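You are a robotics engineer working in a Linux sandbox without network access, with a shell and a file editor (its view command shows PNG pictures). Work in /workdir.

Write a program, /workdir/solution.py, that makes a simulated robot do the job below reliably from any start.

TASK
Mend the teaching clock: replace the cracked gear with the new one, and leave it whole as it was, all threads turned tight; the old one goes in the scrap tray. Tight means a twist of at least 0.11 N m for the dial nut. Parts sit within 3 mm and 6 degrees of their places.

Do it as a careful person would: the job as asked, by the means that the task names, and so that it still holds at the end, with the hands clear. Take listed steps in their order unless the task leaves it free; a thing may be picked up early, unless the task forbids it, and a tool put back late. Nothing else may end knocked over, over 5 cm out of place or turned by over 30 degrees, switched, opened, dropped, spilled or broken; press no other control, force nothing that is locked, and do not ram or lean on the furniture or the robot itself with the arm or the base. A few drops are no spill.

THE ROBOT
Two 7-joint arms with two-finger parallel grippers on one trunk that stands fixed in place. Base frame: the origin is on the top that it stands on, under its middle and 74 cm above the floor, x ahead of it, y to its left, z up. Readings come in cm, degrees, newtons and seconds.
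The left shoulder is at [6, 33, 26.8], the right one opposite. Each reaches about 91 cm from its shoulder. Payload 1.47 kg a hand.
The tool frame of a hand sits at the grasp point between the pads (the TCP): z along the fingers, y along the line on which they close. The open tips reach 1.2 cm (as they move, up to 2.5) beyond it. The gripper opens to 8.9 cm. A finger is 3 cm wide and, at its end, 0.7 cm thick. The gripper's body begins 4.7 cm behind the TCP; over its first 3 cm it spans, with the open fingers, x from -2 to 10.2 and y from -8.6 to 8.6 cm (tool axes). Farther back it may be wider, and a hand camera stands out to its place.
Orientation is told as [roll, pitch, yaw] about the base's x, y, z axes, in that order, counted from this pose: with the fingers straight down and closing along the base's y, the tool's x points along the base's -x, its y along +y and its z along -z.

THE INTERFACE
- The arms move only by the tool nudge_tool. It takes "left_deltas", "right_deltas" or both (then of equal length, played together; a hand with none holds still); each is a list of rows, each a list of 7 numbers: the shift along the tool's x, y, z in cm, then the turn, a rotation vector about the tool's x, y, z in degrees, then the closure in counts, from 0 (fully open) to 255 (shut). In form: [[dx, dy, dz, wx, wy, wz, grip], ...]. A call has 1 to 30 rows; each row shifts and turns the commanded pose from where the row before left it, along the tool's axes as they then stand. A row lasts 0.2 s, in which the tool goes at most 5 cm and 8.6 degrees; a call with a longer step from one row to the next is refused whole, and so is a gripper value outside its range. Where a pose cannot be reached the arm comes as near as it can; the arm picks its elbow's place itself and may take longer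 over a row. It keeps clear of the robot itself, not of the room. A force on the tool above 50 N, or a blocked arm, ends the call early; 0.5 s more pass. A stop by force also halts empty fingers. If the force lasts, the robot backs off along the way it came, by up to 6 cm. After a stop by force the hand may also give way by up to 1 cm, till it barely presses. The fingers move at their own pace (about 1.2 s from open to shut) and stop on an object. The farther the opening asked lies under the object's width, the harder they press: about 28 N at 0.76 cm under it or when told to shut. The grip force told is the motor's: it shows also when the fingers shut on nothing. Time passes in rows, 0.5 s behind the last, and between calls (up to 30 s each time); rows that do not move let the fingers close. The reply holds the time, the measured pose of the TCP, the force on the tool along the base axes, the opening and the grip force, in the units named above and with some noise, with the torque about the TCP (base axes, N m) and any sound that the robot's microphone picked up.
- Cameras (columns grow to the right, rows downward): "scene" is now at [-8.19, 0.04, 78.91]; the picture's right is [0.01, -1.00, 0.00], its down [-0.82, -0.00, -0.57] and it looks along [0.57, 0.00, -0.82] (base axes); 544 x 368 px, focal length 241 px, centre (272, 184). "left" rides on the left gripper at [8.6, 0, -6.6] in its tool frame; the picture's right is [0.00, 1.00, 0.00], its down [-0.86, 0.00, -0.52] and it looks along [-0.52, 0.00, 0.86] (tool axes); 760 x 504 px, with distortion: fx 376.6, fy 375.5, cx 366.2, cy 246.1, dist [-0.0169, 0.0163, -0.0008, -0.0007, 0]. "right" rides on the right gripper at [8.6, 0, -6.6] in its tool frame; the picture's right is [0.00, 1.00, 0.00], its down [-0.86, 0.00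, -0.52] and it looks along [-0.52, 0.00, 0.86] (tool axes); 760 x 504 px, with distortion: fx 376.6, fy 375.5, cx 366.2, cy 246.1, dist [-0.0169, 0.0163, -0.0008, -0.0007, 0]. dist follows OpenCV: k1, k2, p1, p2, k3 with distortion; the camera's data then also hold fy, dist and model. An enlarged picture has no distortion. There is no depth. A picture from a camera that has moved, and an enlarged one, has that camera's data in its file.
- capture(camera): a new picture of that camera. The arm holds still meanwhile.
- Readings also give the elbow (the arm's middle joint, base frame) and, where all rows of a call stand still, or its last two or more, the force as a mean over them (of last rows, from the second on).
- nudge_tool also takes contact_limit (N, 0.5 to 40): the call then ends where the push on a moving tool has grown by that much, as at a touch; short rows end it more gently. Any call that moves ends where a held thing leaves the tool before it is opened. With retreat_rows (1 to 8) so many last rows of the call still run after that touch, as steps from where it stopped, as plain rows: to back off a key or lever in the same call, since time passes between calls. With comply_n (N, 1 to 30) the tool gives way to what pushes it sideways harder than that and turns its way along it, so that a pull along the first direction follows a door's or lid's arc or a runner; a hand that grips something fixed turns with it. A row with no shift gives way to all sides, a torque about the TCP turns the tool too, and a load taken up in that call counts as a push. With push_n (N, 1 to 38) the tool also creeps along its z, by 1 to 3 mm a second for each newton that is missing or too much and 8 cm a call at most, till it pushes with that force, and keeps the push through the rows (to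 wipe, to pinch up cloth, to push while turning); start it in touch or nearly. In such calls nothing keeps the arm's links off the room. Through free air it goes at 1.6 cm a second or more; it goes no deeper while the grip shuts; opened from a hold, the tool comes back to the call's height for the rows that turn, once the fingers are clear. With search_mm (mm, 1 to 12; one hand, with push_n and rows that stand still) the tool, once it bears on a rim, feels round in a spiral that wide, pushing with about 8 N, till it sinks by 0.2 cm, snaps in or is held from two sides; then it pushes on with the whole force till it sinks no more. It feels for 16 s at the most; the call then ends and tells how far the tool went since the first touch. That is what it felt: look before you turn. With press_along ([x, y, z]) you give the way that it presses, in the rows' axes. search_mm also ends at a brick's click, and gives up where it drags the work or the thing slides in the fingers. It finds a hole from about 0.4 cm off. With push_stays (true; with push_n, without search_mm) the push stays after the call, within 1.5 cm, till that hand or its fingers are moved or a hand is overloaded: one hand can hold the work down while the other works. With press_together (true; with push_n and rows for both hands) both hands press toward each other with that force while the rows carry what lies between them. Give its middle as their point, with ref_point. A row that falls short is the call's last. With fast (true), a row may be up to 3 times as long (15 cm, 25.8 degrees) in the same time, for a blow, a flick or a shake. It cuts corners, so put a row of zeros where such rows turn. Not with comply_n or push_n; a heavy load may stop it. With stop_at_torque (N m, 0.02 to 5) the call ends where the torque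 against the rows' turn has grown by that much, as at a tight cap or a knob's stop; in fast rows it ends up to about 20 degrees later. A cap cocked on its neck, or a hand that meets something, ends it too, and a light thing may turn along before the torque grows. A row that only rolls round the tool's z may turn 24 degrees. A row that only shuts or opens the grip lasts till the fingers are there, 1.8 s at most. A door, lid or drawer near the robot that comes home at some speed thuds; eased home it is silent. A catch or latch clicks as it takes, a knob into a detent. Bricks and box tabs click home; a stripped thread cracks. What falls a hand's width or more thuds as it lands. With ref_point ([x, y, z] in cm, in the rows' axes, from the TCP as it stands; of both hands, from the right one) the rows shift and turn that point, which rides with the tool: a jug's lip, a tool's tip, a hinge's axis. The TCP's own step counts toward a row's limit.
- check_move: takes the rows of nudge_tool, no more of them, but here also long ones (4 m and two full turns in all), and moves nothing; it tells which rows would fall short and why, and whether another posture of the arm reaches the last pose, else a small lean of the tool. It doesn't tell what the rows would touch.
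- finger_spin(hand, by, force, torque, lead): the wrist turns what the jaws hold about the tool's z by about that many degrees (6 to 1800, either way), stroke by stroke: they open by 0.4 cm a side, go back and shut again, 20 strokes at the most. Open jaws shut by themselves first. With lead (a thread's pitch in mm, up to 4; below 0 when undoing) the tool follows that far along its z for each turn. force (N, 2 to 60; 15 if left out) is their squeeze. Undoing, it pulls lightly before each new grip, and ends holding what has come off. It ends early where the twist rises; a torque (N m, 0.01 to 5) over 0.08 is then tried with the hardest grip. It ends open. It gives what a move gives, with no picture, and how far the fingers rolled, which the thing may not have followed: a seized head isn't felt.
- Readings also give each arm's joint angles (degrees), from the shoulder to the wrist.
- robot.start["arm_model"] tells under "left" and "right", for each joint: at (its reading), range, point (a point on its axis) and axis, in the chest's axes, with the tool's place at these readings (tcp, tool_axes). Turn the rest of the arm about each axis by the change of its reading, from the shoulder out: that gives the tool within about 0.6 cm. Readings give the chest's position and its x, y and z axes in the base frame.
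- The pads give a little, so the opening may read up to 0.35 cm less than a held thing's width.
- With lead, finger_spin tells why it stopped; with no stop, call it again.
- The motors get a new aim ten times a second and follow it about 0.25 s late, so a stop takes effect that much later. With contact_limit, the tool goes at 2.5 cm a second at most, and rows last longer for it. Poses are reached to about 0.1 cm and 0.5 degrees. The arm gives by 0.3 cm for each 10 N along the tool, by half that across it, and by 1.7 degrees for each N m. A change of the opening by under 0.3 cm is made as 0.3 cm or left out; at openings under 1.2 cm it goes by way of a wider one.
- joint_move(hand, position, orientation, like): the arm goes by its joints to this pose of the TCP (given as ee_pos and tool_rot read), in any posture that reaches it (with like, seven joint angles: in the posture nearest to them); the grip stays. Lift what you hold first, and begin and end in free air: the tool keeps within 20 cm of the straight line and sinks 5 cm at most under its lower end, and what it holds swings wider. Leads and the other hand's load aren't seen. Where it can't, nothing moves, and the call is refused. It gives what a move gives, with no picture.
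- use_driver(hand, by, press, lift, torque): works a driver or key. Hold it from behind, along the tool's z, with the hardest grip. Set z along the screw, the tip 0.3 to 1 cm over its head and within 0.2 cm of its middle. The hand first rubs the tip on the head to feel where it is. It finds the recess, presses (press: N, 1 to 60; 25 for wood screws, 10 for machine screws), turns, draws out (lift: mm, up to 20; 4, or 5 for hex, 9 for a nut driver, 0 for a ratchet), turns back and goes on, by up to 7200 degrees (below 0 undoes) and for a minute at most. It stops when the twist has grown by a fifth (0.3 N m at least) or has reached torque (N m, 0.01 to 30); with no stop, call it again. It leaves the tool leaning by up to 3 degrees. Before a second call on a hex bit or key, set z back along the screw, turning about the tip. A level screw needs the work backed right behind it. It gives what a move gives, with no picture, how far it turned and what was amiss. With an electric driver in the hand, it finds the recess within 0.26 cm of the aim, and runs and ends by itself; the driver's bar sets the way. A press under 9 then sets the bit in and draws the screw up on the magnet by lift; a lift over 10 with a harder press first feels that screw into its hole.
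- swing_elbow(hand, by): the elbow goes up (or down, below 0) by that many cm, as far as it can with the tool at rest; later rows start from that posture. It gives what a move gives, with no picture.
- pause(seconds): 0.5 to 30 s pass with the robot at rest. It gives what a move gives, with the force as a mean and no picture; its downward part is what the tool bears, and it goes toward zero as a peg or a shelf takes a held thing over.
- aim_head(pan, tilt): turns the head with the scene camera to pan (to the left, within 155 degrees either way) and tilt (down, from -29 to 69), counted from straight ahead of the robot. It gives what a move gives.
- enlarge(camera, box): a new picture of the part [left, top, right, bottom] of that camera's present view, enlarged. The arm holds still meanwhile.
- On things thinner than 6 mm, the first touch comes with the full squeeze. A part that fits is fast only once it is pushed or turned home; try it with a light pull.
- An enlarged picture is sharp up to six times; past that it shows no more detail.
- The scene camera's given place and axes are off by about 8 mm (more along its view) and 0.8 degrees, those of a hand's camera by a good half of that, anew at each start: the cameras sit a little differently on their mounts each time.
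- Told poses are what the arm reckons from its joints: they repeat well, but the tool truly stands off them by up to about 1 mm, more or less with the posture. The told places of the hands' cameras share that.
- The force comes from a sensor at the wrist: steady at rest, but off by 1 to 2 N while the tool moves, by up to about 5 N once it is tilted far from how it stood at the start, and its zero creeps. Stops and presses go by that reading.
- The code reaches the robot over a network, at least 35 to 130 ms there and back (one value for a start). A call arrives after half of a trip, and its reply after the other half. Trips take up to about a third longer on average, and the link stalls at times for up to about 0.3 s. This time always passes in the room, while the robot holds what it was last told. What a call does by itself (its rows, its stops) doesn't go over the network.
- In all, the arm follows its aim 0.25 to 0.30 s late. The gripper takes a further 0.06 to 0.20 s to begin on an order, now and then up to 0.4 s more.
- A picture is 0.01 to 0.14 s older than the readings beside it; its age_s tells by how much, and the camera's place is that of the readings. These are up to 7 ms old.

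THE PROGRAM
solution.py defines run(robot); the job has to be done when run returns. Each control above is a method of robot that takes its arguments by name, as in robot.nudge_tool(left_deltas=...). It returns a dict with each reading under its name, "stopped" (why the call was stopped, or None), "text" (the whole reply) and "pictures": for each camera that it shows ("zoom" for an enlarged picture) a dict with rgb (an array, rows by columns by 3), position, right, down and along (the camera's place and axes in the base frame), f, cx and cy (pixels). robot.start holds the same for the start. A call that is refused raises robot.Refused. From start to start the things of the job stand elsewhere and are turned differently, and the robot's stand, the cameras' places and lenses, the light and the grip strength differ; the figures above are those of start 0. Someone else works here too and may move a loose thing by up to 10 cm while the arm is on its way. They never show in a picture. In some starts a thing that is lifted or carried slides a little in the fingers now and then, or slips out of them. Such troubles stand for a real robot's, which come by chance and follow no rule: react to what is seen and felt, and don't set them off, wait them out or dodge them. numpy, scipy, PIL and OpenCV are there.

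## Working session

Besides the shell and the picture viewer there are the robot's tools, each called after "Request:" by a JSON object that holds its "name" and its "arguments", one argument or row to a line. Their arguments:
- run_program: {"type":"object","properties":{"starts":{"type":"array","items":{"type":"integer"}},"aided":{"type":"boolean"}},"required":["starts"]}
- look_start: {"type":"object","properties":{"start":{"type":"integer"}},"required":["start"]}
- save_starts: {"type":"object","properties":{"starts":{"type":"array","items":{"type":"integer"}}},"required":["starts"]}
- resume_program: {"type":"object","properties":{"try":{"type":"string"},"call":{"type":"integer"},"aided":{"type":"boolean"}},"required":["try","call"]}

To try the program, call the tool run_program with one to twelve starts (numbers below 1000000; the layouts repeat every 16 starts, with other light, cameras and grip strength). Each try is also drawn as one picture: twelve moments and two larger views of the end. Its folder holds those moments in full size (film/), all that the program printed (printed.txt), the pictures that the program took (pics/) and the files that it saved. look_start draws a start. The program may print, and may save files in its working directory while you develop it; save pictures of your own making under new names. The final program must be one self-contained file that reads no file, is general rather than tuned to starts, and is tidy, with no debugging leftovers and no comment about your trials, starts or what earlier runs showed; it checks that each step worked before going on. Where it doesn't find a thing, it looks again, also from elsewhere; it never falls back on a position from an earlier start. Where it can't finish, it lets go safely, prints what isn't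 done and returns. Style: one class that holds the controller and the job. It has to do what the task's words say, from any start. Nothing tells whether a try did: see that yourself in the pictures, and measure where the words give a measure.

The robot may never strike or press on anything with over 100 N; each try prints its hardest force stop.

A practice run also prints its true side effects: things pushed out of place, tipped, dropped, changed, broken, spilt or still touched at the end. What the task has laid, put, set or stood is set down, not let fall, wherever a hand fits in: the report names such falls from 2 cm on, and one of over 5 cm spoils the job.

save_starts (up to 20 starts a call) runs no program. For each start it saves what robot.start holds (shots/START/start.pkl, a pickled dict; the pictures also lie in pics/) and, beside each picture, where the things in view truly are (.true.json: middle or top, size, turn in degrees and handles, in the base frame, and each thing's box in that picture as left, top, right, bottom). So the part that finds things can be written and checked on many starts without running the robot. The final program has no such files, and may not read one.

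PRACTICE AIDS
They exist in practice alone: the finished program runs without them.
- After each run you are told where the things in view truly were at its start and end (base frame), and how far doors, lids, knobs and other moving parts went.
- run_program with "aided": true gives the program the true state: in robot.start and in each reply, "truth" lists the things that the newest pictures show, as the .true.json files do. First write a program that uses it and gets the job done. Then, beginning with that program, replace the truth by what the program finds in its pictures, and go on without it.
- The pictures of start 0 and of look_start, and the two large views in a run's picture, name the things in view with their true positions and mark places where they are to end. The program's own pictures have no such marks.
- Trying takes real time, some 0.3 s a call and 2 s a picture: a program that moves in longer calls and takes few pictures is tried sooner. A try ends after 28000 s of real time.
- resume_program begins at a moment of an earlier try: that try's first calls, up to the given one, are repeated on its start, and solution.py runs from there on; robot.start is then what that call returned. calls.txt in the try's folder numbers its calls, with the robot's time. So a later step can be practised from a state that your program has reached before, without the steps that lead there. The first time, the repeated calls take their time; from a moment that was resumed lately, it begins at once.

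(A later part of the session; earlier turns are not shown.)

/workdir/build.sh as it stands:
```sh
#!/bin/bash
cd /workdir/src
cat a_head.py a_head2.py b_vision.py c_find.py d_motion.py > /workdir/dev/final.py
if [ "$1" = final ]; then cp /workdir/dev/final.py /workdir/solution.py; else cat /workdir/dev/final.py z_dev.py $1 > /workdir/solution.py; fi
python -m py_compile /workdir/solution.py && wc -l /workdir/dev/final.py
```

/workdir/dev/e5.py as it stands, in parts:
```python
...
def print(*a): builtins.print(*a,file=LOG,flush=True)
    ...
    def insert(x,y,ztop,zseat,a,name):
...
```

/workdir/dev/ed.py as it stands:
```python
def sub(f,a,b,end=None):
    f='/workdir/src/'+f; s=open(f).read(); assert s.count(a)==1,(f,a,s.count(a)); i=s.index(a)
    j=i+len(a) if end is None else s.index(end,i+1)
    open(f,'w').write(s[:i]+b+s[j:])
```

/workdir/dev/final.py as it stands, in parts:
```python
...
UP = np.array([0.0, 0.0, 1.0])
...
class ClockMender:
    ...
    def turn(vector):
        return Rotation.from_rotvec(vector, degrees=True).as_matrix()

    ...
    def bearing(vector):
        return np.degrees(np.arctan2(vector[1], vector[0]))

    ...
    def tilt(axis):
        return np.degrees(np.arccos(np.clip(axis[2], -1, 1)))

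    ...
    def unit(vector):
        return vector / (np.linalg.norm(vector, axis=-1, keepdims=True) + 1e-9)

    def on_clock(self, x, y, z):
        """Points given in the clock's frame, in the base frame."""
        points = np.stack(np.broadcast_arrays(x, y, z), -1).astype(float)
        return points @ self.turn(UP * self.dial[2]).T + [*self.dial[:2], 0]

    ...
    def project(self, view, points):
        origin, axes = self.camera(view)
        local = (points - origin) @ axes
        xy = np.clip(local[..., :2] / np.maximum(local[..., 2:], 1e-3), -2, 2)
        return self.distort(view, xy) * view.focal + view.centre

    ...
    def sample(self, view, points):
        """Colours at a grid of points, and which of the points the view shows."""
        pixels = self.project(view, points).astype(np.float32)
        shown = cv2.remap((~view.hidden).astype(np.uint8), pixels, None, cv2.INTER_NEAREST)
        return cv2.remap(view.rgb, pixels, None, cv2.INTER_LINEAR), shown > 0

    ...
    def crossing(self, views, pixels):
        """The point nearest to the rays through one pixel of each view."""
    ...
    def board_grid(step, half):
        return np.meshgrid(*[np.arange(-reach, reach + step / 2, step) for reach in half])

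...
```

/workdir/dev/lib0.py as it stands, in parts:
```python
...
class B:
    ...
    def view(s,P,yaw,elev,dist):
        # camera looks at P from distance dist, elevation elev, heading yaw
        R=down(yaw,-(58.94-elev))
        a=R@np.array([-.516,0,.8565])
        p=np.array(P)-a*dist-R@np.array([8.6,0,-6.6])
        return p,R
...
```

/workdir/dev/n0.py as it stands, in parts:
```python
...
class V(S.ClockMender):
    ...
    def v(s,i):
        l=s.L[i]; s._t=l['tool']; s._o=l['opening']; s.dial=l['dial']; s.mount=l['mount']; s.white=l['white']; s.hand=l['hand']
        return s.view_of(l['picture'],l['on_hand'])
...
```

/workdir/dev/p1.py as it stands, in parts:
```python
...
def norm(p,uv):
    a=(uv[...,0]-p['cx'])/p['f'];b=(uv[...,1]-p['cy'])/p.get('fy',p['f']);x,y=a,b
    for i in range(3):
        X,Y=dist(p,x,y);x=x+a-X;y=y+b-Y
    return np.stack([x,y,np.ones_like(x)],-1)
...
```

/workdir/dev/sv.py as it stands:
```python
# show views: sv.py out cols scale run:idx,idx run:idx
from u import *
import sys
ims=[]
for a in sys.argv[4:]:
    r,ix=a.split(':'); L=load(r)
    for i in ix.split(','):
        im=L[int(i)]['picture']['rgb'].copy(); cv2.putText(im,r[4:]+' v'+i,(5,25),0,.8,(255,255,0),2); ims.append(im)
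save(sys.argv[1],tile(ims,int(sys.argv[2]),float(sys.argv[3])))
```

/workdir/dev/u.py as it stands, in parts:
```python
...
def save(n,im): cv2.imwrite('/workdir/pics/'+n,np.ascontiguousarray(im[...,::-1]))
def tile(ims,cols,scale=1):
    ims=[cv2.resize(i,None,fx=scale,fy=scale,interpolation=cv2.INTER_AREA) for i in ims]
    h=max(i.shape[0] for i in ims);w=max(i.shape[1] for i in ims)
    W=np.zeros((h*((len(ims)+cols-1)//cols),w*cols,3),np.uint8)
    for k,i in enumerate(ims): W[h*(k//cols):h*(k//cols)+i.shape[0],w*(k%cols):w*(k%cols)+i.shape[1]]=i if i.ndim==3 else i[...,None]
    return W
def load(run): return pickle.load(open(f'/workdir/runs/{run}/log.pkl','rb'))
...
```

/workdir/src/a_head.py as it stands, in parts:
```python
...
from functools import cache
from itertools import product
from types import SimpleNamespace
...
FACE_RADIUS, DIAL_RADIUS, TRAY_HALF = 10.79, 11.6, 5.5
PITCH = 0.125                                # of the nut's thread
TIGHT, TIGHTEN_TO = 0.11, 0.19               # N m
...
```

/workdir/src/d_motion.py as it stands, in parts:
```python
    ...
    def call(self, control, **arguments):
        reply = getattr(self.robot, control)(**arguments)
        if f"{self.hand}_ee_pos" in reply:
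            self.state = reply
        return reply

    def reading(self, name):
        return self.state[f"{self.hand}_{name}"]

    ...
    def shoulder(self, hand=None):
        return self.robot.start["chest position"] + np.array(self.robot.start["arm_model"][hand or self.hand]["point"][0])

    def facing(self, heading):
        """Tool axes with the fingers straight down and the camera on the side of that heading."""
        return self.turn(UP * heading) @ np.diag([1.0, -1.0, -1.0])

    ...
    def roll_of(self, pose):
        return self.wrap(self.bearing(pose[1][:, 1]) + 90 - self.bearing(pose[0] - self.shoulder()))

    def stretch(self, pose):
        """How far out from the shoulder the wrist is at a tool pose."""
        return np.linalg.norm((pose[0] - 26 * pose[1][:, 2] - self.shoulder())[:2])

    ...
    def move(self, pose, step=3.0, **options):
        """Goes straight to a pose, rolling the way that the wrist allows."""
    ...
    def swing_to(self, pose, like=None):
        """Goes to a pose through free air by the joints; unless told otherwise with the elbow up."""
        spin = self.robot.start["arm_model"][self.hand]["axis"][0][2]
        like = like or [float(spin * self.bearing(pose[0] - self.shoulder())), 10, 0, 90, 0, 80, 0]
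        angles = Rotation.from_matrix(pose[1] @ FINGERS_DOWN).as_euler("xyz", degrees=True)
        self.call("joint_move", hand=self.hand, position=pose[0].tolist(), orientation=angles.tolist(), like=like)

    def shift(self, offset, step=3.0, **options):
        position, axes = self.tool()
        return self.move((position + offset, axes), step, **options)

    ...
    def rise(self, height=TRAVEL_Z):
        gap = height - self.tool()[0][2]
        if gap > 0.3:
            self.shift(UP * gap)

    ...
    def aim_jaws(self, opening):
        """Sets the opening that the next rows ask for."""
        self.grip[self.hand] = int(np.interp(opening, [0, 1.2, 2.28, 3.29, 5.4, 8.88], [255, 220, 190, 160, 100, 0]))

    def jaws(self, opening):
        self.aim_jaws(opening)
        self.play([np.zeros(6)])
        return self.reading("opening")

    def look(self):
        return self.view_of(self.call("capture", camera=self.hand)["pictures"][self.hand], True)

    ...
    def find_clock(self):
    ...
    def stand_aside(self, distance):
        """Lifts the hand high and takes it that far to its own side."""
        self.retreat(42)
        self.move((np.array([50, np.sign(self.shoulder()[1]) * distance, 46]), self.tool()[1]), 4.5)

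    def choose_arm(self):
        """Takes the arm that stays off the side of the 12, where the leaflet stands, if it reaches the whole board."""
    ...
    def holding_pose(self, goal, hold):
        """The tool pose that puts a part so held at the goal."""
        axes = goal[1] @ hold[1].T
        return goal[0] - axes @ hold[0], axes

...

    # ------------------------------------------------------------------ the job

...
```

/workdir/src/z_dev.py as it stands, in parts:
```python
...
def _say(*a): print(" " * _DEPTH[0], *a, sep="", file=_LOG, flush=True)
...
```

```bash
cd /workdir; cp -r src src_v3; cd src; python - <<'EOF'
s=open('d_motion.py').read()
i=s.index('    # ------------------------------------------------------------------ the job')
open('d_motion.py','w').write(s[:i]); open('f_job.py','w').write(s[i:])
EOF
sed -i 's/d_motion.py >/d_motion.py e_leaflet.py f_job.py >/' ../build.sh
cat > e_leaflet.py <<'EOF'
    # ------------------------------------------------------------------ a leaflet that has fallen over the clock

    def overlook(self, spot):
        """Three views of a spot from high up, side by side."""
        out = (spot - self.shoulder()) * [1, 1, 0]
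        lean = np.clip(np.linalg.norm(out) - 23, 0, 50)
        axes = self.facing(self.bearing(out)) @ self.turn([0, lean, 0])
        position = (self.shoulder() + self.unit(out) * 30 + 26 * axes[:, 2]) * [1, 1, 0] + UP * 42
        self.rise(36)
        self.swing_to((position - 9 * axes[:, 1], axes))
        self.aim_jaws(8.8)
        views = []
        for side in (-9, 0, 9):
            self.move((position + side * axes[:, 1], axes))
            views.append(self.look())
        return views

EOF
cat > ../dev/xleaf.py <<'EOF'
def dev_main(robot):
    m = ClockMender(robot)
    try: m.find_clock(); m.choose_arm(); spot = m.on_clock(0, 0, 0)
    except Trouble: spot = np.array([48., 0, 0]); m.hand = "right"
    m.overlook(spot)
    if m.dial is None: m.overlook(np.array([44., -11, 0]))
    elif abs(m.dial[0] - 54.3) < .5 and abs(m.dial[1] - 2.6) < 1: m.overlook(np.array([72., 10, 0]))
EOF
cd ..; ./build.sh /workdir/dev/xleaf.py
```

```text
1517 /workdir/dev/final.py
```

Request:
{"name": "run_program", "arguments": {
  "starts": [9,11,41,43,1,3,5,12],
  "aided": true
}}

```text
start 9: the program ran to its end; ended at 16 s after 18 calls; force stops 0; side effects: none; picture: runs/026_start9/film.png
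truly, at the start (base frame, cm): teaching clock dial middle [54.3, 2.6, 4.5], turned 46.0 degrees; hour hand middle [55.8, 2.5, 4.9], turned -6.0 degrees; minute hand middle [57.5, 5.1, 6.3], turned 38.0 degrees; dial nut middle [54.3, 2.6, 7.8], turned 46.0 degrees; cracked gear middle [57.3, -0.3, 3.9], turned 46.0 degrees; scrap tray top [31.8, -9.0, 1.2], turned 46.0 degrees; scrap tray middle [31.8, -9.0, 1.9], turned 46.0 degrees; clock lesson board middle [54.3, 2.6, 0.9], turned 46.0 degrees
truly, at the end (base frame, cm): teaching clock dial middle [54.3, 2.6, 4.5], turned 46.0 degrees; hour hand middle [55.8, 2.5, 4.9], turned -6.0 degrees; minute hand middle [57.5, 5.1, 6.3], turned 38.0 degrees; dial nut middle [54.3, 2.6, 7.8], turned 46.0 degrees; cracked gear middle [57.3, -0.3, 3.9], turned 46.0 degrees; scrap tray top [31.8, -9.0, 1.2], turned 46.0 degrees; leaflet middle [76.4, 14.5, 10.1], turned -174.0 degrees; clock lesson board middle [54.3, 2.6, 0.9], turned 46.0 degrees

start 11: the program ran to its end; ended at 36 s after 38 calls; force stops 0; side effects: none; picture: runs/026_start11/film.png
truly, at the start (base frame, cm): teaching clock dial middle [46.0, -5.5, 4.5], turned 40.0 degrees; new gear middle [64.6, 1.1, 1.9], turned 40.0 degrees; scrap tray top [22.4, -14.8, 1.2], turned 40.0 degrees; leaflet middle [43.8, -10.8, 10.0], turned 45.0 degrees; clock lesson board middle [45.9, -5.5, 0.9], turned 40.0 degrees; scrap tray middle [22.4, -14.8, 1.9], turned 40.0 degrees
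truly, at the end (base frame, cm): teaching clock dial middle [46.0, -5.5, 4.5], turned 40.0 degrees; new gear middle [64.6, 1.1, 1.9], turned 40.0 degrees; scrap tray top [22.4, -14.8, 1.2], turned 40.0 degrees; leaflet middle [43.8, -10.8, 10.0], turned 45.0 degrees; clock lesson board middle [45.9, -5.5, 0.9], turned 40.0 degrees

start 41: the program ran to its end; ended at 12 s after 11 calls; force stops 0; side effects: none; picture: runs/026_start41/film.png
truly, at the start (base frame, cm): teaching clock dial middle [54.3, 2.6, 4.5], turned 46.0 degrees; hour hand middle [55.8, 2.5, 4.9], turned -6.0 degrees; minute hand middle [57.5, 5.1, 6.3], turned 38.0 degrees; dial nut middle [54.3, 2.6, 7.8], turned 46.0 degrees; cracked gear middle [57.3, -0.3, 3.9], turned 46.0 degrees; scrap tray top [31.8, -9.0, 1.2], turned 46.0 degrees; scrap tray middle [31.8, -9.0, 1.9], turned 46.0 degrees; clock lesson board middle [54.3, 2.6, 0.9], turned 46.0 degrees; leaflet middle [76.4, 14.5, 10.1], turned -174.0 degrees
truly, at the end (base frame, cm): teaching clock dial middle [54.3, 2.6, 4.5], turned 46.0 degrees; hour hand middle [55.8, 2.5, 4.9], turned -6.0 degrees; minute hand middle [57.5, 5.1, 6.3], turned 38.0 degrees; dial nut middle [54.3, 2.6, 7.8], turned 46.0 degrees; cracked gear middle [57.3, -0.3, 3.9], turned 46.0 degrees; scrap tray top [31.8, -9.0, 1.2], turned 46.0 degrees; scrap tray middle [31.8, -9.0, 1.9], turned 46.0 degrees; clock lesson board middle [54.3, 2.6, 0.9], turned 46.0 degrees

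start 43: the program ran to its end; ended at 35 s after 38 calls; force stops 0; side effects: none; picture: runs/026_start43/film.png
truly, at the start (base frame, cm): teaching clock dial middle [46.0, -5.5, 4.5], turned 40.0 degrees; scrap tray top [22.4, -14.8, 1.2], turned 40.0 degrees; leaflet middle [43.8, -10.8, 10.0], turned 45.0 degrees; scrap tray middle [22.4, -14.8, 1.9], turned 40.0 degrees; clock lesson board middle [45.9, -5.5, 0.9], turned 40.0 degrees
truly, at the end (base frame, cm): teaching clock dial middle [46.0, -5.5, 4.5], turned 40.0 degrees; scrap tray top [22.4, -14.8, 1.2], turned 40.0 degrees; leaflet middle [43.8, -10.8, 10.0], turned 45.0 degrees; clock lesson board middle [45.9, -5.5, 0.9], turned 40.0 degrees

start 1: the program ran to its end; ended at 13 s after 11 calls; force stops 0; side effects: none; picture: runs/026_start1/film.png
truly, at the start (base frame, cm): teaching clock dial middle [49.4, -5.8, 4.5], turned 91.0 degrees; new gear middle [56.0, 12.8, 1.9], turned 91.0 degrees; hour hand middle [49.3, -4.3, 4.9], turned 91.0 degrees; minute hand middle [45.3, -5.9, 6.3], turned -179.0 degrees; dial nut middle [49.4, -5.8, 7.8], turned 91.0 degrees; cracked gear middle [53.6, -5.7, 3.9], turned 91.0 degrees; scrap tray top [41.8, -29.9, 1.2], turned 91.0 degrees; scrap tray middle [41.8, -29.9, 1.9], turned 91.0 degrees; leaflet middle [20.8, 0.8, 13.3], turned 91.0 degrees; clock lesson board middle [49.4, -5.8, 0.9], turned 91.0 degrees
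truly, at the end (base frame, cm): teaching clock dial middle [49.4, -5.8, 4.5], turned 91.0 degrees; new gear middle [56.0, 12.8, 1.9], turned 91.0 degrees; hour hand middle [49.3, -4.3, 4.9], turned 91.0 degrees; minute hand middle [45.3, -5.9, 6.3], turned -179.0 degrees; dial nut middle [49.4, -5.8, 7.8], turned 91.0 degrees; cracked gear middle [53.6, -5.7, 3.9], turned 91.0 degrees; scrap tray top [41.8, -29.9, 1.2], turned 91.0 degrees; scrap tray middle [41.8, -29.9, 1.9], turned 91.0 degrees; clock lesson board middle [49.4, -5.8, 0.9], turned 91.0 degrees

start 3: the program ran to its end; ended at 11 s after 11 calls; force stops 0; side effects: none; picture: runs/026_start3/film.png
truly, at the start (base frame, cm): teaching clock dial middle [40.2, 2.2, 4.5], turned 137.0 degrees; new gear middle [31.4, 20.0, 1.9], turned 137.0 degrees; hour hand middle [39.1, 3.2, 4.9], turned 137.0 degrees; minute hand middle [37.4, -0.7, 6.3], turned -133.0 degrees; dial nut middle [40.2, 2.2, 7.8], turned 137.0 degrees; cracked gear middle [43.1, 5.3, 3.9], turned 137.0 degrees; scrap tray top [52.3, -20.0, 1.2], turned 137.0 degrees; clock lesson board middle [40.2, 2.2, 0.9], turned 137.0 degrees; scrap tray middle [52.3, -20.0, 1.9], turned 137.0 degrees
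truly, at the end (base frame, cm): teaching clock dial middle [40.2, 2.2, 4.5], turned 137.0 degrees; new gear middle [31.4, 20.0, 1.9], turned 137.0 degrees; hour hand middle [39.1, 3.2, 4.9], turned 137.0 degrees; minute hand middle [37.4, -0.7, 6.3], turned -133.0 degrees; dial nut middle [40.2, 2.2, 7.8], turned 137.0 degrees; cracked gear middle [43.1, 5.3, 3.9], turned 137.0 degrees; scrap tray top [52.3, -20.0, 1.2], turned 137.0 degrees; clock lesson board middle [40.2, 2.2, 0.9], turned 137.0 degrees

start 5: the program ran to its end; ended at 11 s after 11 calls; force stops 0; side effects: none; picture: runs/026_start5/film.png
truly, at the start (base frame, cm): teaching clock dial middle [58.8, -21.3, 4.5], turned 6.0 degrees; new gear middle [78.0, -26.2, 1.9], turned 6.0 degrees; hour hand middle [60.3, -21.1, 4.9], turned 6.0 degrees; minute hand middle [58.4, -17.2, 6.3], turned 96.0 degrees; dial nut middle [58.8, -21.3, 7.8], turned 6.0 degrees; cracked gear middle [59.3, -25.4, 3.9], turned 6.0 degrees; scrap tray top [34.1, -16.0, 1.2], turned 6.0 degrees; leaflet middle [37.8, 13.2, 13.3], turned -11.0 degrees; scrap tray middle [34.1, -16.0, 1.9], turned 6.0 degrees; clock lesson board middle [58.8, -21.3, 0.9], turned 6.0 degrees
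truly, at the end (base frame, cm): teaching clock dial middle [58.8, -21.3, 4.5], turned 6.0 degrees; new gear middle [78.0, -26.2, 1.9], turned 6.0 degrees; hour hand middle [60.3, -21.1, 4.9], turned 6.0 degrees; minute hand middle [58.4, -17.2, 6.3], turned 96.0 degrees; dial nut middle [58.8, -21.3, 7.8], turned 6.0 degrees; cracked gear middle [59.3, -25.4, 3.9], turned 6.0 degrees; scrap tray top [34.1, -16.0, 1.2], turned 6.0 degrees; leaflet middle [37.8, 13.2, 13.3], turned -11.0 degrees; clock lesson board middle [58.8, -21.3, 0.9], turned 6.0 degrees

start 12: the program ran to its end; ended at 12 s after 11 calls; force stops 0; side effects: none; picture: runs/026_start12/film.png
truly, at the start (base frame, cm): teaching clock dial middle [36.9, 2.8, 4.5], turned 135.0 degrees; new gear middle [28.9, 20.9, 1.9], turned 135.0 degrees; hour hand middle [35.9, 3.8, 4.9], turned 135.0 degrees; minute hand middle [34.0, -0.1, 6.3], turned -135.0 degrees; dial nut middle [36.9, 2.8, 7.8], turned 135.0 degrees; cracked gear middle [39.9, 5.8, 3.9], turned 135.0 degrees; scrap tray top [48.1, -19.9, 1.2], turned 135.0 degrees; leaflet middle [21.6, -24.4, 13.3], turned 136.0 degrees; clock lesson board middle [36.9, 2.8, 0.9], turned 135.0 degrees; scrap tray middle [48.1, -19.9, 1.9], turned 135.0 degrees
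truly, at the end (base frame, cm): teaching clock dial middle [36.9, 2.8, 4.5], turned 135.0 degrees; new gear middle [28.9, 20.9, 1.9], turned 135.0 degrees; hour hand middle [35.9, 3.8, 4.9], turned 135.0 degrees; minute hand middle [34.0, -0.1, 6.3], turned -135.0 degrees; dial nut middle [36.9, 2.8, 7.8], turned 135.0 degrees; cracked gear middle [39.9, 5.8, 3.9], turned 135.0 degrees; scrap tray top [48.1, -19.9, 1.2], turned 135.0 degrees; leaflet middle [21.6, -24.4, 13.3], turned 136.0 degrees; clock lesson board middle [36.9, 2.8, 0.9], turned 135.0 degrees
```

```bash
cd /workdir/dev; python sv.py a.png 4 0.62 026_start9:2,3,4,6 026_start43:9,10,11,13 026_start1:3 026_start3:3 026_start5:3 026_start12:3; cut -c1-170 ../runs/026_start9/log.txt | tail -n 12; python - <<'EOF'
from u import *
for r in ('026_start9','026_start41','026_start43'):
    L=load(r); print(len(L),[ t for l in L for t in (l['truth'] or []) if t['name']=='leaflet'][:1])
EOF
```

```text
 . #2 t=1.3 n3  <-24.60 0.46 42.03|180.0 0.1 134.2> roll 148 F[0.0, -0.1, 0.1] Mz -0.01 op 8.87 qr59,-22,-20,105,-7,95,-140  
 . #3 t=3.4 n6  <-29.05 -22.52 45.94|180.0 0.0 134.2> roll 180 F[0.1, -0.5, 0.3] Mz 0.00 op 8.87 qr77,-6,-71,80,-6,102,-175  
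. #4 t=4.4 n2  <-4.77 19.78 35.98|180.0 0.0 134.2> roll -148 F[0.0, -0.1, -0.2] Mz 0.00 op 8.87 ql44,-23,-10,117,-4,85,-144  
. #5 t=7.6 n0  <6.15 13.81 41.96|179.9 -33.1 -77.4> roll -12 F[-0.4, -0.4, 0.3] Mz 0.04 op 8.87 ql18,-28,-1,125,10,51,-19  
. #6 t=8.4 n1  <6.08 13.73 42.04|-179.6 -33.5 -77.2> roll -11 F[-0.3, -0.2, 0.2] Mz 0.03 op 8.87 ql17,-29,-0,126,10,51,-18  
. #8 t=9.7 n3  <-2.63 11.82 41.95|179.5 -33.5 -76.9> roll 0 F[-0.4, -0.2, 0.1] Mz 0.03 op 8.87 ql19,-32,10,128,9,50,-7  
. #10 t=11.1 n4  <-11.48 9.90 42.06|-179.8 -33.6 -77.7> roll 11 F[-0.5, -0.3, 0.3] Mz 0.05 op 8.87 ql19,-31,20,126,7,51,5  
. #12 t=13.0 n0  <16.51 14.46 42.02|179.9 -47.0 -65.0> roll -11 F[-0.4, -0.4, 0.3] Mz 0.06 op 8.87 ql-26,-29,26,129,43,37,-42  
. #13 t=13.8 n1  <16.39 14.39 42.00|180.0 -46.9 -65.1> roll -10 F[-0.3, -0.2, 0.4] Mz 0.03 op 8.87 ql-26,-29,26,129,43,37,-42  
. #15 t=15.1 n3  <8.29 10.59 41.96|-179.9 -46.9 -65.1> roll -0 F[-0.2, -0.5, 0.4] Mz 0.05 op 8.87 ql-24,-35,35,132,41,36,-30  
. #17 t=16.3 n3  <0.14 6.80 42.00|-179.8 -46.9 -65.0> roll 11 F[-0.4, 0.1, 0.5] Mz 0.00 op 8.87 ql-25,-40,46,130,40,36,-17  
wall 34
8 [{'name': 'leaflet', 'centre': [76.4, 14.5, 10.1], 'size': [42.0, 19.3, 26.5], 'yaw': -174.0, 'tilt': 91, 'foot_top_z': [-0.6, 20.8]}]
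5 [{'name': 'leaflet', 'centre': [76.4, 14.5, 10.1], 'size': [42.0, 19.3, 26.5], 'yaw': -174.0, 'tilt': 91, 'foot_top_z': [-0.6, 20.8]}]
11 [{'name': 'leaflet', 'centre': [43.8, -10.8, 10.0], 'size': [42.0, 19.3, 26.5], 'yaw': 45.0, 'tilt': 91, 'foot_top_z': [-0.5, 20.6]}]Traceback (most recent call last):
  File "/workdir/dev/sv.py", line 8, in <module>
    im=L[int(i)]['picture']['rgb'].copy(); cv2.putText(im,r[4:]+' v'+i,(5,25),0,.8,(255,255,0),2); ims.append(im)
       ~^^^^^^^^
IndexError: list index out of range
```

View /workdir/pics/a.png

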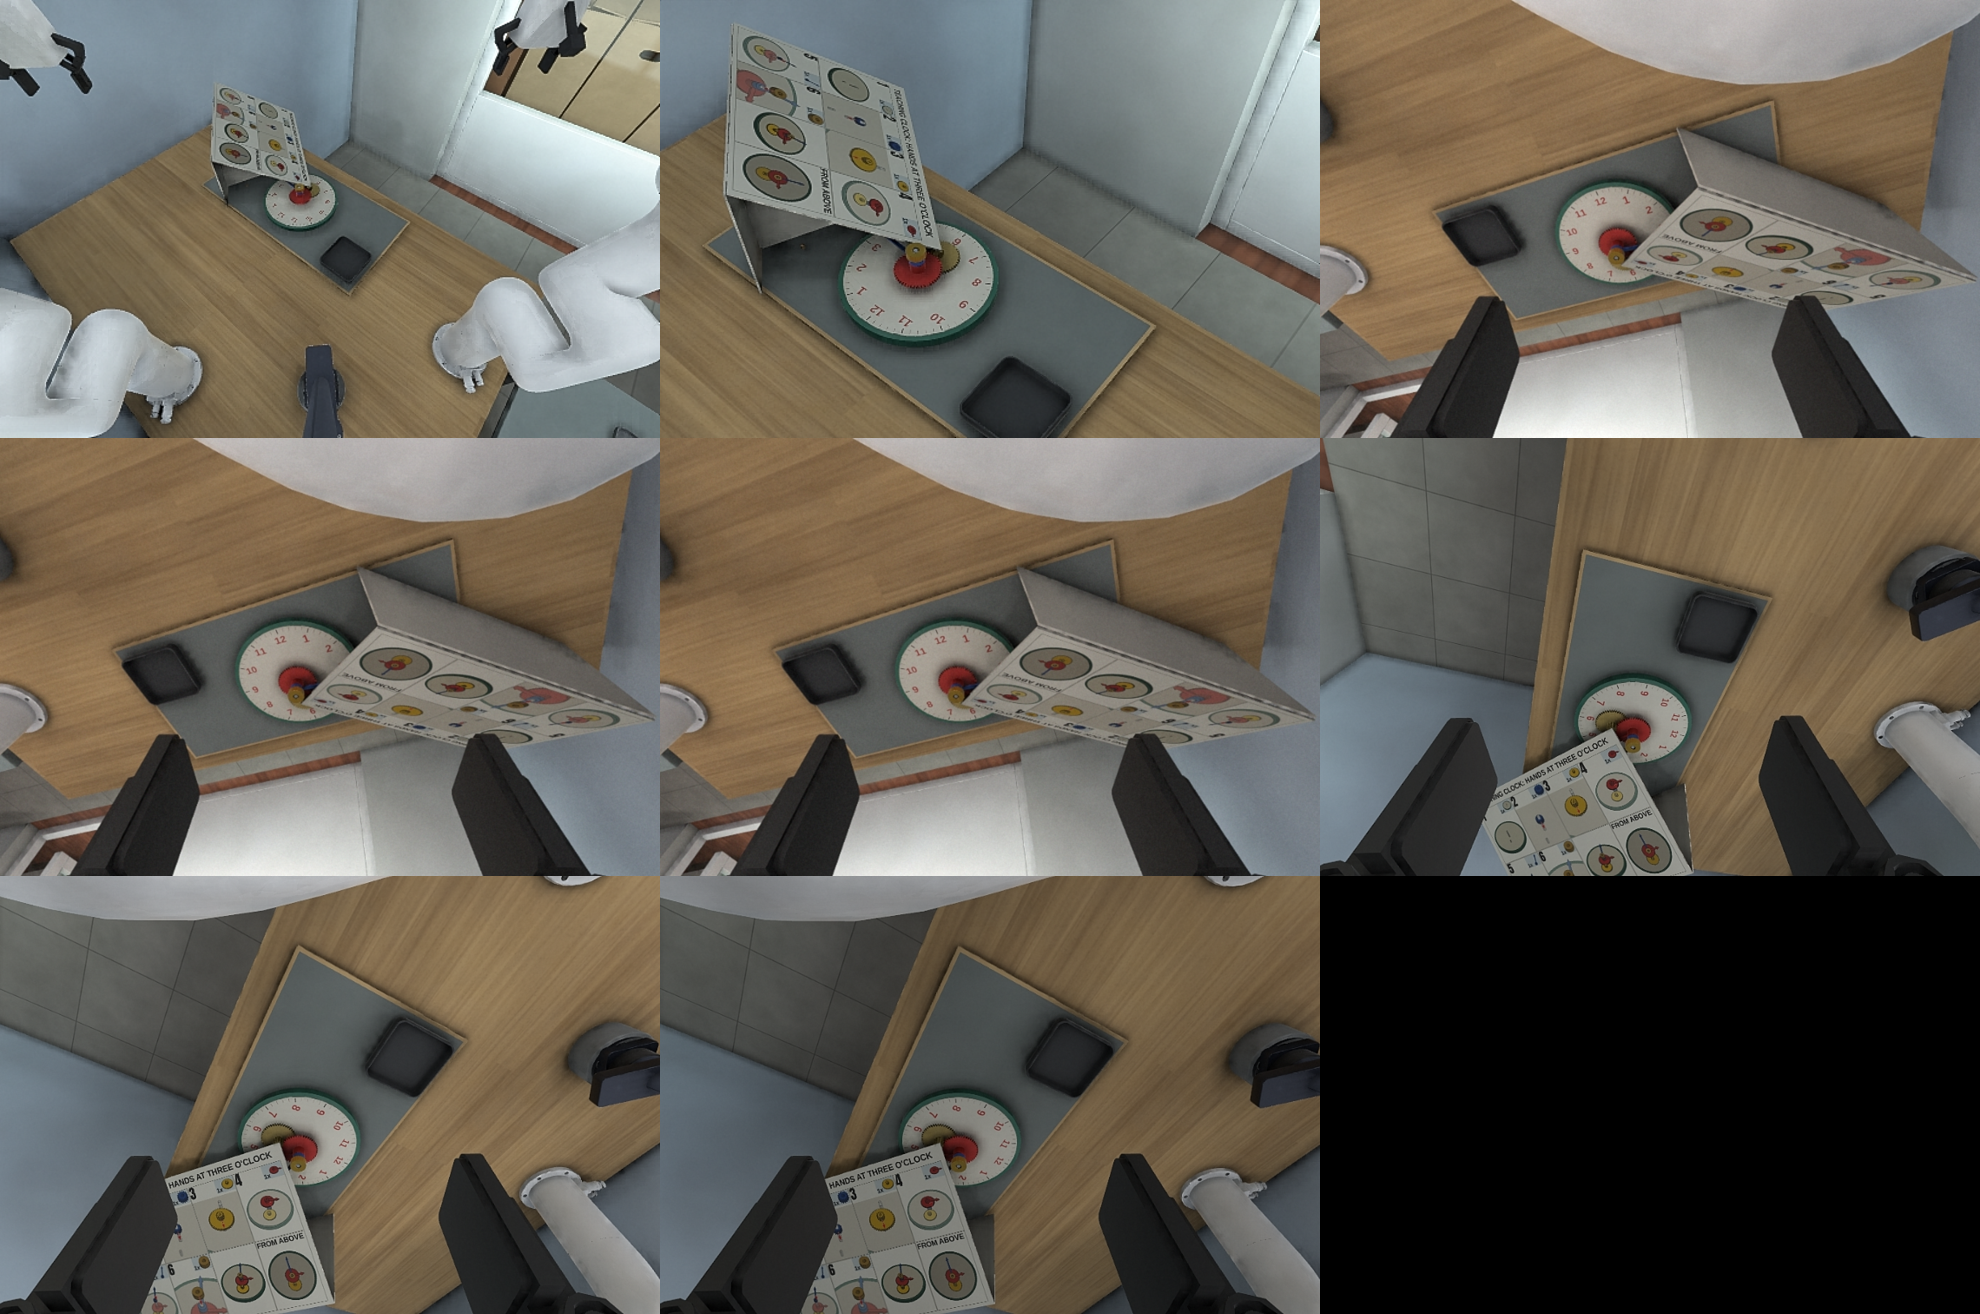

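```bash
cd /workdir/dev; python sv.py c.png 4 0.55 026_start9:2,3,4,6 026_start43:5,6,7,9 026_start1:3 026_start3:3 026_start5:3 026_start12:3
```

```text
(no output)
```

View /workdir/pics/c.png

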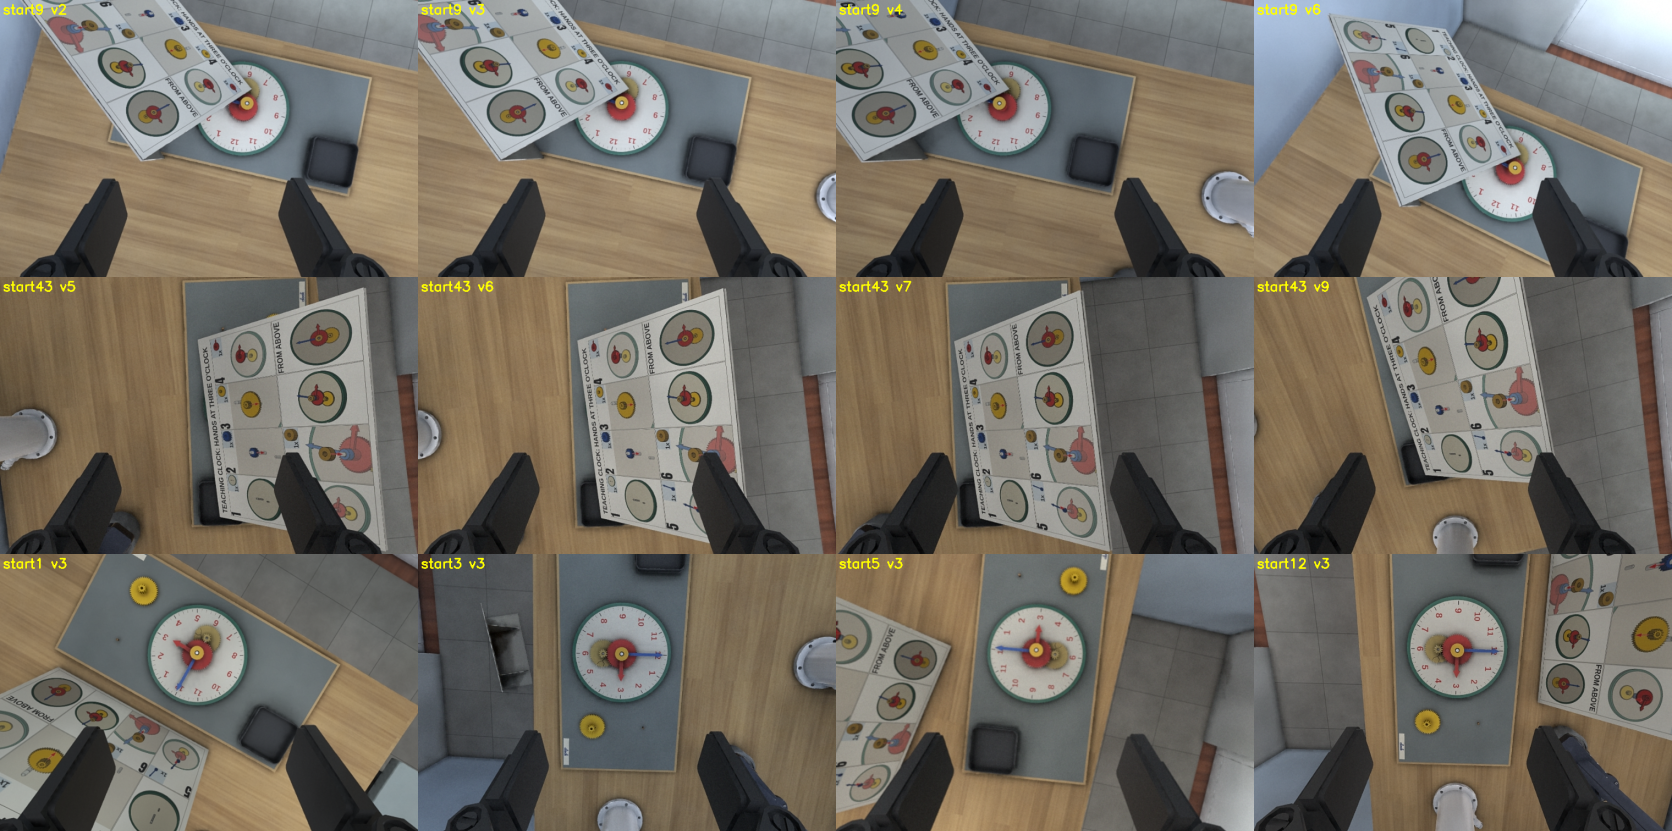

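```bash
cd /workdir/src; cat >> e_leaflet.py <<'EOF'
    def shared_points(self, views):
        """Where the features lie that two of the views have in common."""
        sift, points = cv2.SIFT_create(contrastThreshold=0.015), []
        features = [sift.detectAndCompute(view.rgb.astype(np.uint8), (~view.hidden).astype(np.uint8)) for view in views]
        for a, b in combinations([i for i, (keys, _) in enumerate(features) if len(keys) > 1], 2):
            for best, second in cv2.BFMatcher().knnMatch(features[a][1], features[b][1], 2):
                if best.distance < 0.75 * second.distance:
                    pixels = np.array([features[a][0][best.queryIdx].pt, features[b][0][best.trainIdx].pt])
                    point = self.crossing((views[a], views[b]), pixels)
                    if np.linalg.norm(self.project(views[a], point) - pixels[0]) < 1.5:
                        points.append(point)
        return np.reshape(points, (-1, 3))

    def main_plane(self, points):
        """The points that lie in the best filled plane, and its upward normal."""
        a, b, c = points[np.random.default_rng(0).integers(len(points), size=(3, 300))]
        normals = self.unit(np.cross(b - a, c - a))
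        near = (abs(points @ normals.T - (a * normals).sum(1)) < 0.4) & (np.linalg.norm(normals, axis=1) > 0.5)
        points = points[near[:, near.sum(0).argmax()]]
        normal = np.linalg.eigh(np.cov(points.T))[1][:, 0] if len(points) > 3 else UP
        return points, normal * np.sign(normal[2])

    def fallen_leaflet(self, views):
        """Pose of a leaflet that lies with its fold on top, or None."""
        points = self.shared_points(views)
        points = points[(points[:, 2] > 7) & (points[:, 2] < 27)]
        if len(points) < 40:
            return None
        points, normal = self.main_plane(points)
        if len(points) < 40 or not 15 < self.tilt(normal) < 50:
            return None
        across, down = self.board_grid(0.25, (45, 40))
        level, half, best = self.unit(np.cross(normal, UP)), np.array([LEAF_LENGTH, PANEL]) / 2, (0, None, None)
        margin = (abs(np.stack(self.board_grid(0.25, half + 1), -1)) - half).max(-1)
        inside, outside = abs(margin + 0.4) < 0.3, abs(margin - 0.4) < 0.3
        for skew in range(-16, 17):
            along = self.turn(normal * skew) @ level
            slope = np.cross(along, normal)
            grid = points.mean(0) + across[..., None] * along + down[..., None] * slope
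            colours, shown = map(np.array, zip(*[self.sample(view, grid) for view in views]))
            light = np.where(shown, colours.min(-1), np.inf).min(0)
            paper = np.percentile(light[np.isfinite(light) & (np.hypot(across, down) < 9)], 80)
            light = np.where(np.isfinite(light), np.clip(light / paper, 0.4, 0.9), 0.65).astype(np.float32)
            score = cv2.filter2D(light, -1, inside / inside.sum() - outside / outside.sum())
            score[np.hypot(across, down) > 16] = 0
            if score.max() > best[0]:
                best = score.max(), grid.reshape(-1, 3)[score.argmax()], np.c_[along, slope, -normal]
        score, middle, axes = best
        self.dbg = score, len(points), points
        return (middle - axes[:, 1] * PANEL / 2, axes @ self.turn([FOLD / 2 - 90, 0, 0])) if score > 0.15 else None

EOF
python - <<'EOF'
import sys; sys.path.insert(0,'../dev')
from ed import sub
sub('a_head.py','from itertools import product','from itertools import combinations, product')
sub('a_head.py','PITCH = 0.125 ','LEAF_LENGTH, PANEL, FOOT, FOLD = 42, 29.7, 19.3, 62     # the leaflet: a printed panel and a foot at that angle\nPITCH = 0.125 ')
EOF
cd ..; ./build.sh /workdir/dev/xleaf.py; cd dev; cat > n40.py <<'EOF'
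from n0 import *
ims=[]
for run,sets in (('026_start9',(2,5)),('026_start41',(2,)),('026_start11',(5,8)),('026_start43',(5,8)),('026_start1',(2,)),('026_start3',(2,)),('026_start5',(2,)),('026_start12',(2,))):
    m=V(run)
    for k in sets:
        vs=[m.v(k+i) for i in range(3)]; t0=time.time(); m.dbg=None
        P=m.fallen_leaflet(vs); dt=time.time()-t0
        if P is None: print(run,k,None,m.dbg and m.dbg[:2],dt); continue
        c=P[0]+P[1]@[0,6.39,15.1]
        print(run,k,'ridge',P[0],'centre',c,'yaw %.1f'%m.bearing(P[1][:,0]),'slope %.1f'%np.degrees(np.arcsin(P[1][2,0])),'lean %.1f'%m.tilt(-P[1][:,2]),np.round(m.dbg[:2],2),'%.1fs'%dt, np.linalg.det(P[1]))
        s,cc=np.sin(np.radians(31)),np.cos(np.radians(31))
        C=np.array([(x,y,z) for x in (-21,21) for y,z in ((29.7*s,29.7*cc),(0,0),(-19.3*s,19.3*cc))])@P[1].T+P[0]
        im=vs[1].rgb.astype(np.uint8).copy(); px=m.project(vs[1],C).round().astype(int)
        for a,b in ((0,1),(1,2),(3,4),(4,5),(0,3),(1,4),(2,5)): cv2.line(im,tuple(px[a]),tuple(px[b]),(255,0,255),1)
        for p in m.project(vs[1],m.dbg[2]).astype(int): cv2.circle(im,tuple(p),2,(0,255,0),-1)
        ims.append(im)
save('c.png',tile(ims,4,.6))
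EOF
OMP_NUM_THREADS=1 python n40.py
```

```text
1569 /workdir/dev/final.py
026_start9 2 ridge [77.196  1.824  3.976] centre [75.806 16.829 10.438] yaw -173.6 slope 2.6 lean 90.3 [  0.19 365.  ] 1.3s 0.9999999961609579
026_start9 5 ridge [77.703  1.778  3.813] centre [76.092 16.713 10.385] yaw -172.9 slope 2.1 lean 90.7 [  0.22 398.  ] 1.2s 0.9999999962019358
026_start41 2 ridge [78.353  1.653  4.504] centre [76.6   16.575 11.07 ] yaw -172.6 slope 1.6 lean 90.7 [  0.19 301.  ] 1.5s 0.9999999961954461
026_start11 5 ridge [35.154 -1.559  5.247] centre [ 45.68  -12.284  11.807] yaw 45.6 slope 2.6 lean 90.7 [  0.35 544.  ] 1.4s 0.999999996201375
026_start11 8 ridge [34.976 -1.614  5.347] centre [ 45.725 -12.13   11.882] yaw 46.5 slope 2.1 lean 90.6 [  0.27 563.  ] 1.5s 0.9999999961864852
026_start43 5 ridge [35.001 -1.379  4.061] centre [ 45.556 -12.065  10.637] yaw 45.6 slope 2.1 lean 90.7 [  0.39 312.  ] 1.5s 0.9999999962032075
026_start43 8 ridge [34.82  -1.356  3.749] centre [ 45.324 -12.077  10.349] yaw 45.3 slope 2.1 lean 90.8 [  0.27 383.  ] 1.5s 0.9999999962132313
026_start1 2 None None 0.27748799324035645
026_start3 2 None None 0.23415589332580566
026_start5 2 None None 0.3151278495788574
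026_start12 2 None None 0.26761960983276367
```

```bash
cd /workdir; sed -i 's/self.unit(np.cross(normal, UP)), np.array(\[LEAF/self.unit(np.cross(UP, normal)), np.array([LEAF/' src/e_leaflet.py; ./build.sh /workdir/dev/xleaf.py; cd dev; OMP_NUM_THREADS=1 python n40.py
```

```text
1569 /workdir/dev/final.py
026_start9 2 ridge [75.076 26.908 19.26 ] centre [76.023 14.258  8.872] yaw 6.4 slope -2.6 lean 27.8 [  0.19 365.  ] 1.5s 0.9999999961609578
026_start9 5 ridge [75.201 26.499 19.151] centre [76.372 13.946  8.668] yaw 7.1 slope -2.1 lean 27.4 [  0.22 398.  ] 1.5s 0.999999996201936
026_start41 2 ridge [75.551 26.562 19.964] centre [76.887 14.022  9.485] yaw 7.4 slope -1.6 lean 27.4 [  0.19 301.  ] 1.6s 0.999999996195446
026_start11 5 ridge [ 52.57  -19.598  20.694] centre [ 43.895 -10.435  10.224] yaw -134.4 slope -2.6 lean 27.4 [  0.35 544.  ] 1.6s 0.999999996201375
026_start11 8 ridge [ 52.801 -19.283  20.754] centre [ 43.898 -10.319  10.303] yaw -133.5 slope -2.1 lean 27.5 [  0.28 563.  ] 1.6s 0.9999999961864853
026_start43 5 ridge [ 52.491 -19.321  19.536] centre [ 43.763 -10.226   9.051] yaw -134.4 slope -2.1 lean 27.4 [  0.4 312. ] 1.5s 0.9999999962032076
026_start43 8 ridge [ 52.218 -19.352  19.265] centre [ 43.54  -10.233   8.759] yaw -134.7 slope -2.1 lean 27.3 [  0.28 383.  ] 1.5s 0.9999999962132313
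026_start1 2 None None 0.2910587787628174
026_start3 2 None None 0.25806617736816406
026_start5 2 None None 0.3328995704650879
026_start12 2 None None 0.28331732749938965
```

View /workdir/pics/c.png

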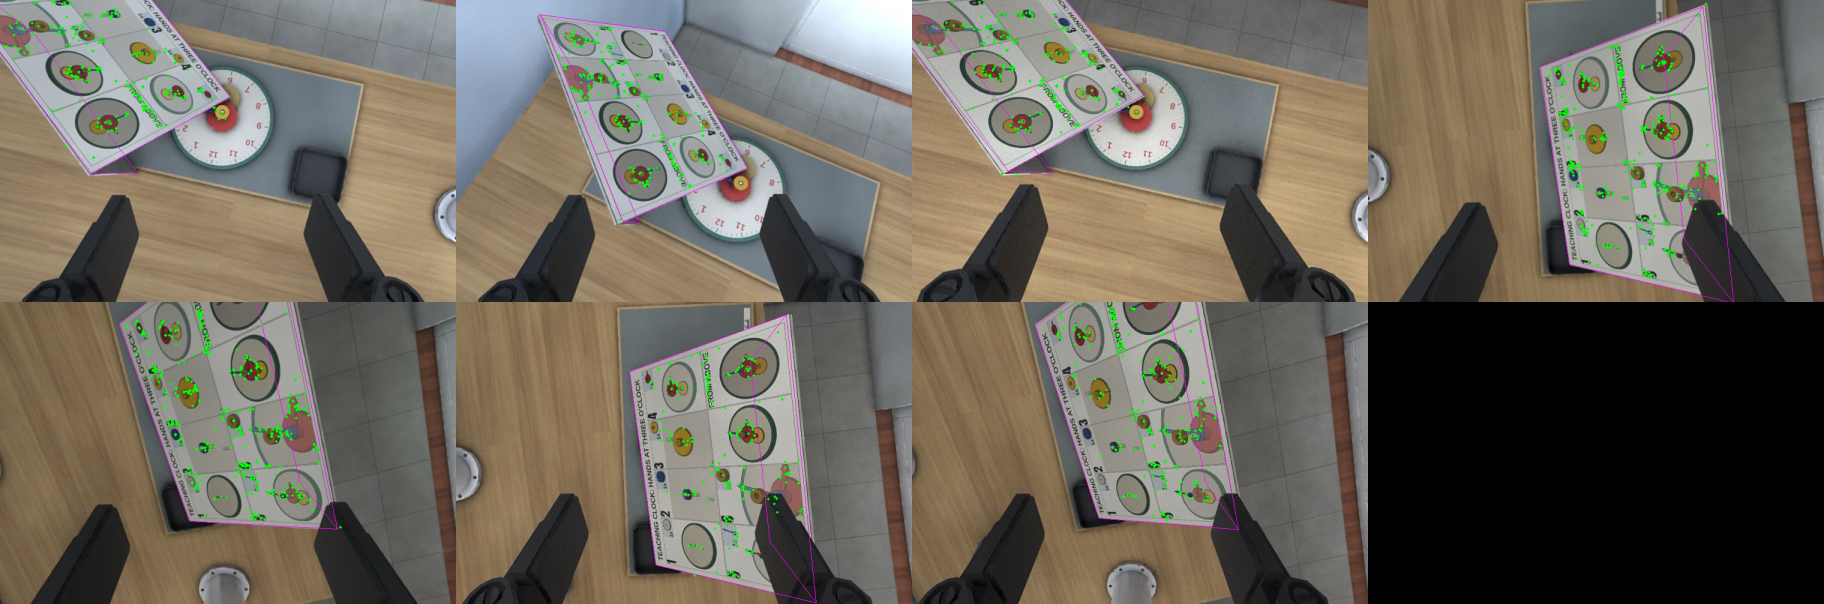

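```bash
cd /workdir; python - <<'EOF'
import sys; sys.path.insert(0,'dev')
from ed import sub
sub('src/a_head.py','42, 29.7, 19.3, 62','42, 29.7, 19.3, 60')
sub('src/e_leaflet.py','''        self.dbg = score, len(points), points
        return (middle - axes[:, 1] * PANEL / 2, axes''','''        return (middle - axes[:, 1] * (PANEL / 2 + 0.7), axes''')
sub('src/e_leaflet.py','if score > 0.15','if score > 0.1')
EOF
cat > dev/xleaf.py <<'EOF'
def dev_main(robot):
    m = ClockMender(robot)
    if abs(robot.start["truth"][0]["centre"][0] - 54.3) < .5 if False else any(t["name"].startswith("clock lesson") and t["centre"][0] > 50 for t in robot.start["truth"]):
        m.find_clock(); m.choose_arm(); spot = m.on_clock(0, 0, 0)
    else:
        m.hand = "left"; m.stand_aside(33); m.hand = "right"; spot = np.array([48., 0, 0])
    pose = m.fallen_leaflet(m.overlook(spot)); _say("LEAF ", pose)
    hold = min(((np.array([0, 0, -2.6]), m.turn(UP * r)) for r in (0, 180)), key=lambda h: abs(m.roll_of(m.holding_pose(pose, h))))
    p, a = m.holding_pose(pose, hold)
    _say("stretch ", m.stretch((p, a)))
    out = m.unit((p - m.shoulder()) * [1, 1, 0])
    m.move((p + UP * 14 - out * 10, a)); m.move((p - a[:, 2] * 5, a)); m.look()
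    m.move((p, a), 0.4, contact_limit=5); m.call("pause", seconds=1); m.look()
    m.jaws(0); m.call("pause", seconds=1); m.look()
    for i in range(4):
        m.shift(UP * 2.5 - out * (i > 0) * 1.5, 0.5); m.call("pause", seconds=1); _say("M ", m.reading("moment"), m.reading("grip_force"))
    m.look(); m.call("capture", camera="scene")
    m.call("pause", seconds=10); m.look()
    m.move((p + UP * 3, a), 0.5); m.move((p, a), 0.2, contact_limit=3); m.jaws(8.8); m.shift(-a[:, 2] * 5); m.move((p + UP * 14 - out * 10, a)); m.overlook(spot)
EOF
./build.sh /workdir/dev/xleaf.py
```

```text
1569 /workdir/dev/final.pyTraceback (most recent call last):
  File "<stdin>", line 3, in <module>
  File "/workdir/dev/ed.py", line 2, in sub
    f='/workdir/src/'+f; s=open(f).read(); assert s.count(a)==1,(f,a,s.count(a)); i=s.index(a)
                           ~~~~^^^
FileNotFoundError: [Errno 2] No such file or directory: '/workdir/src/src/a_head.py'
```

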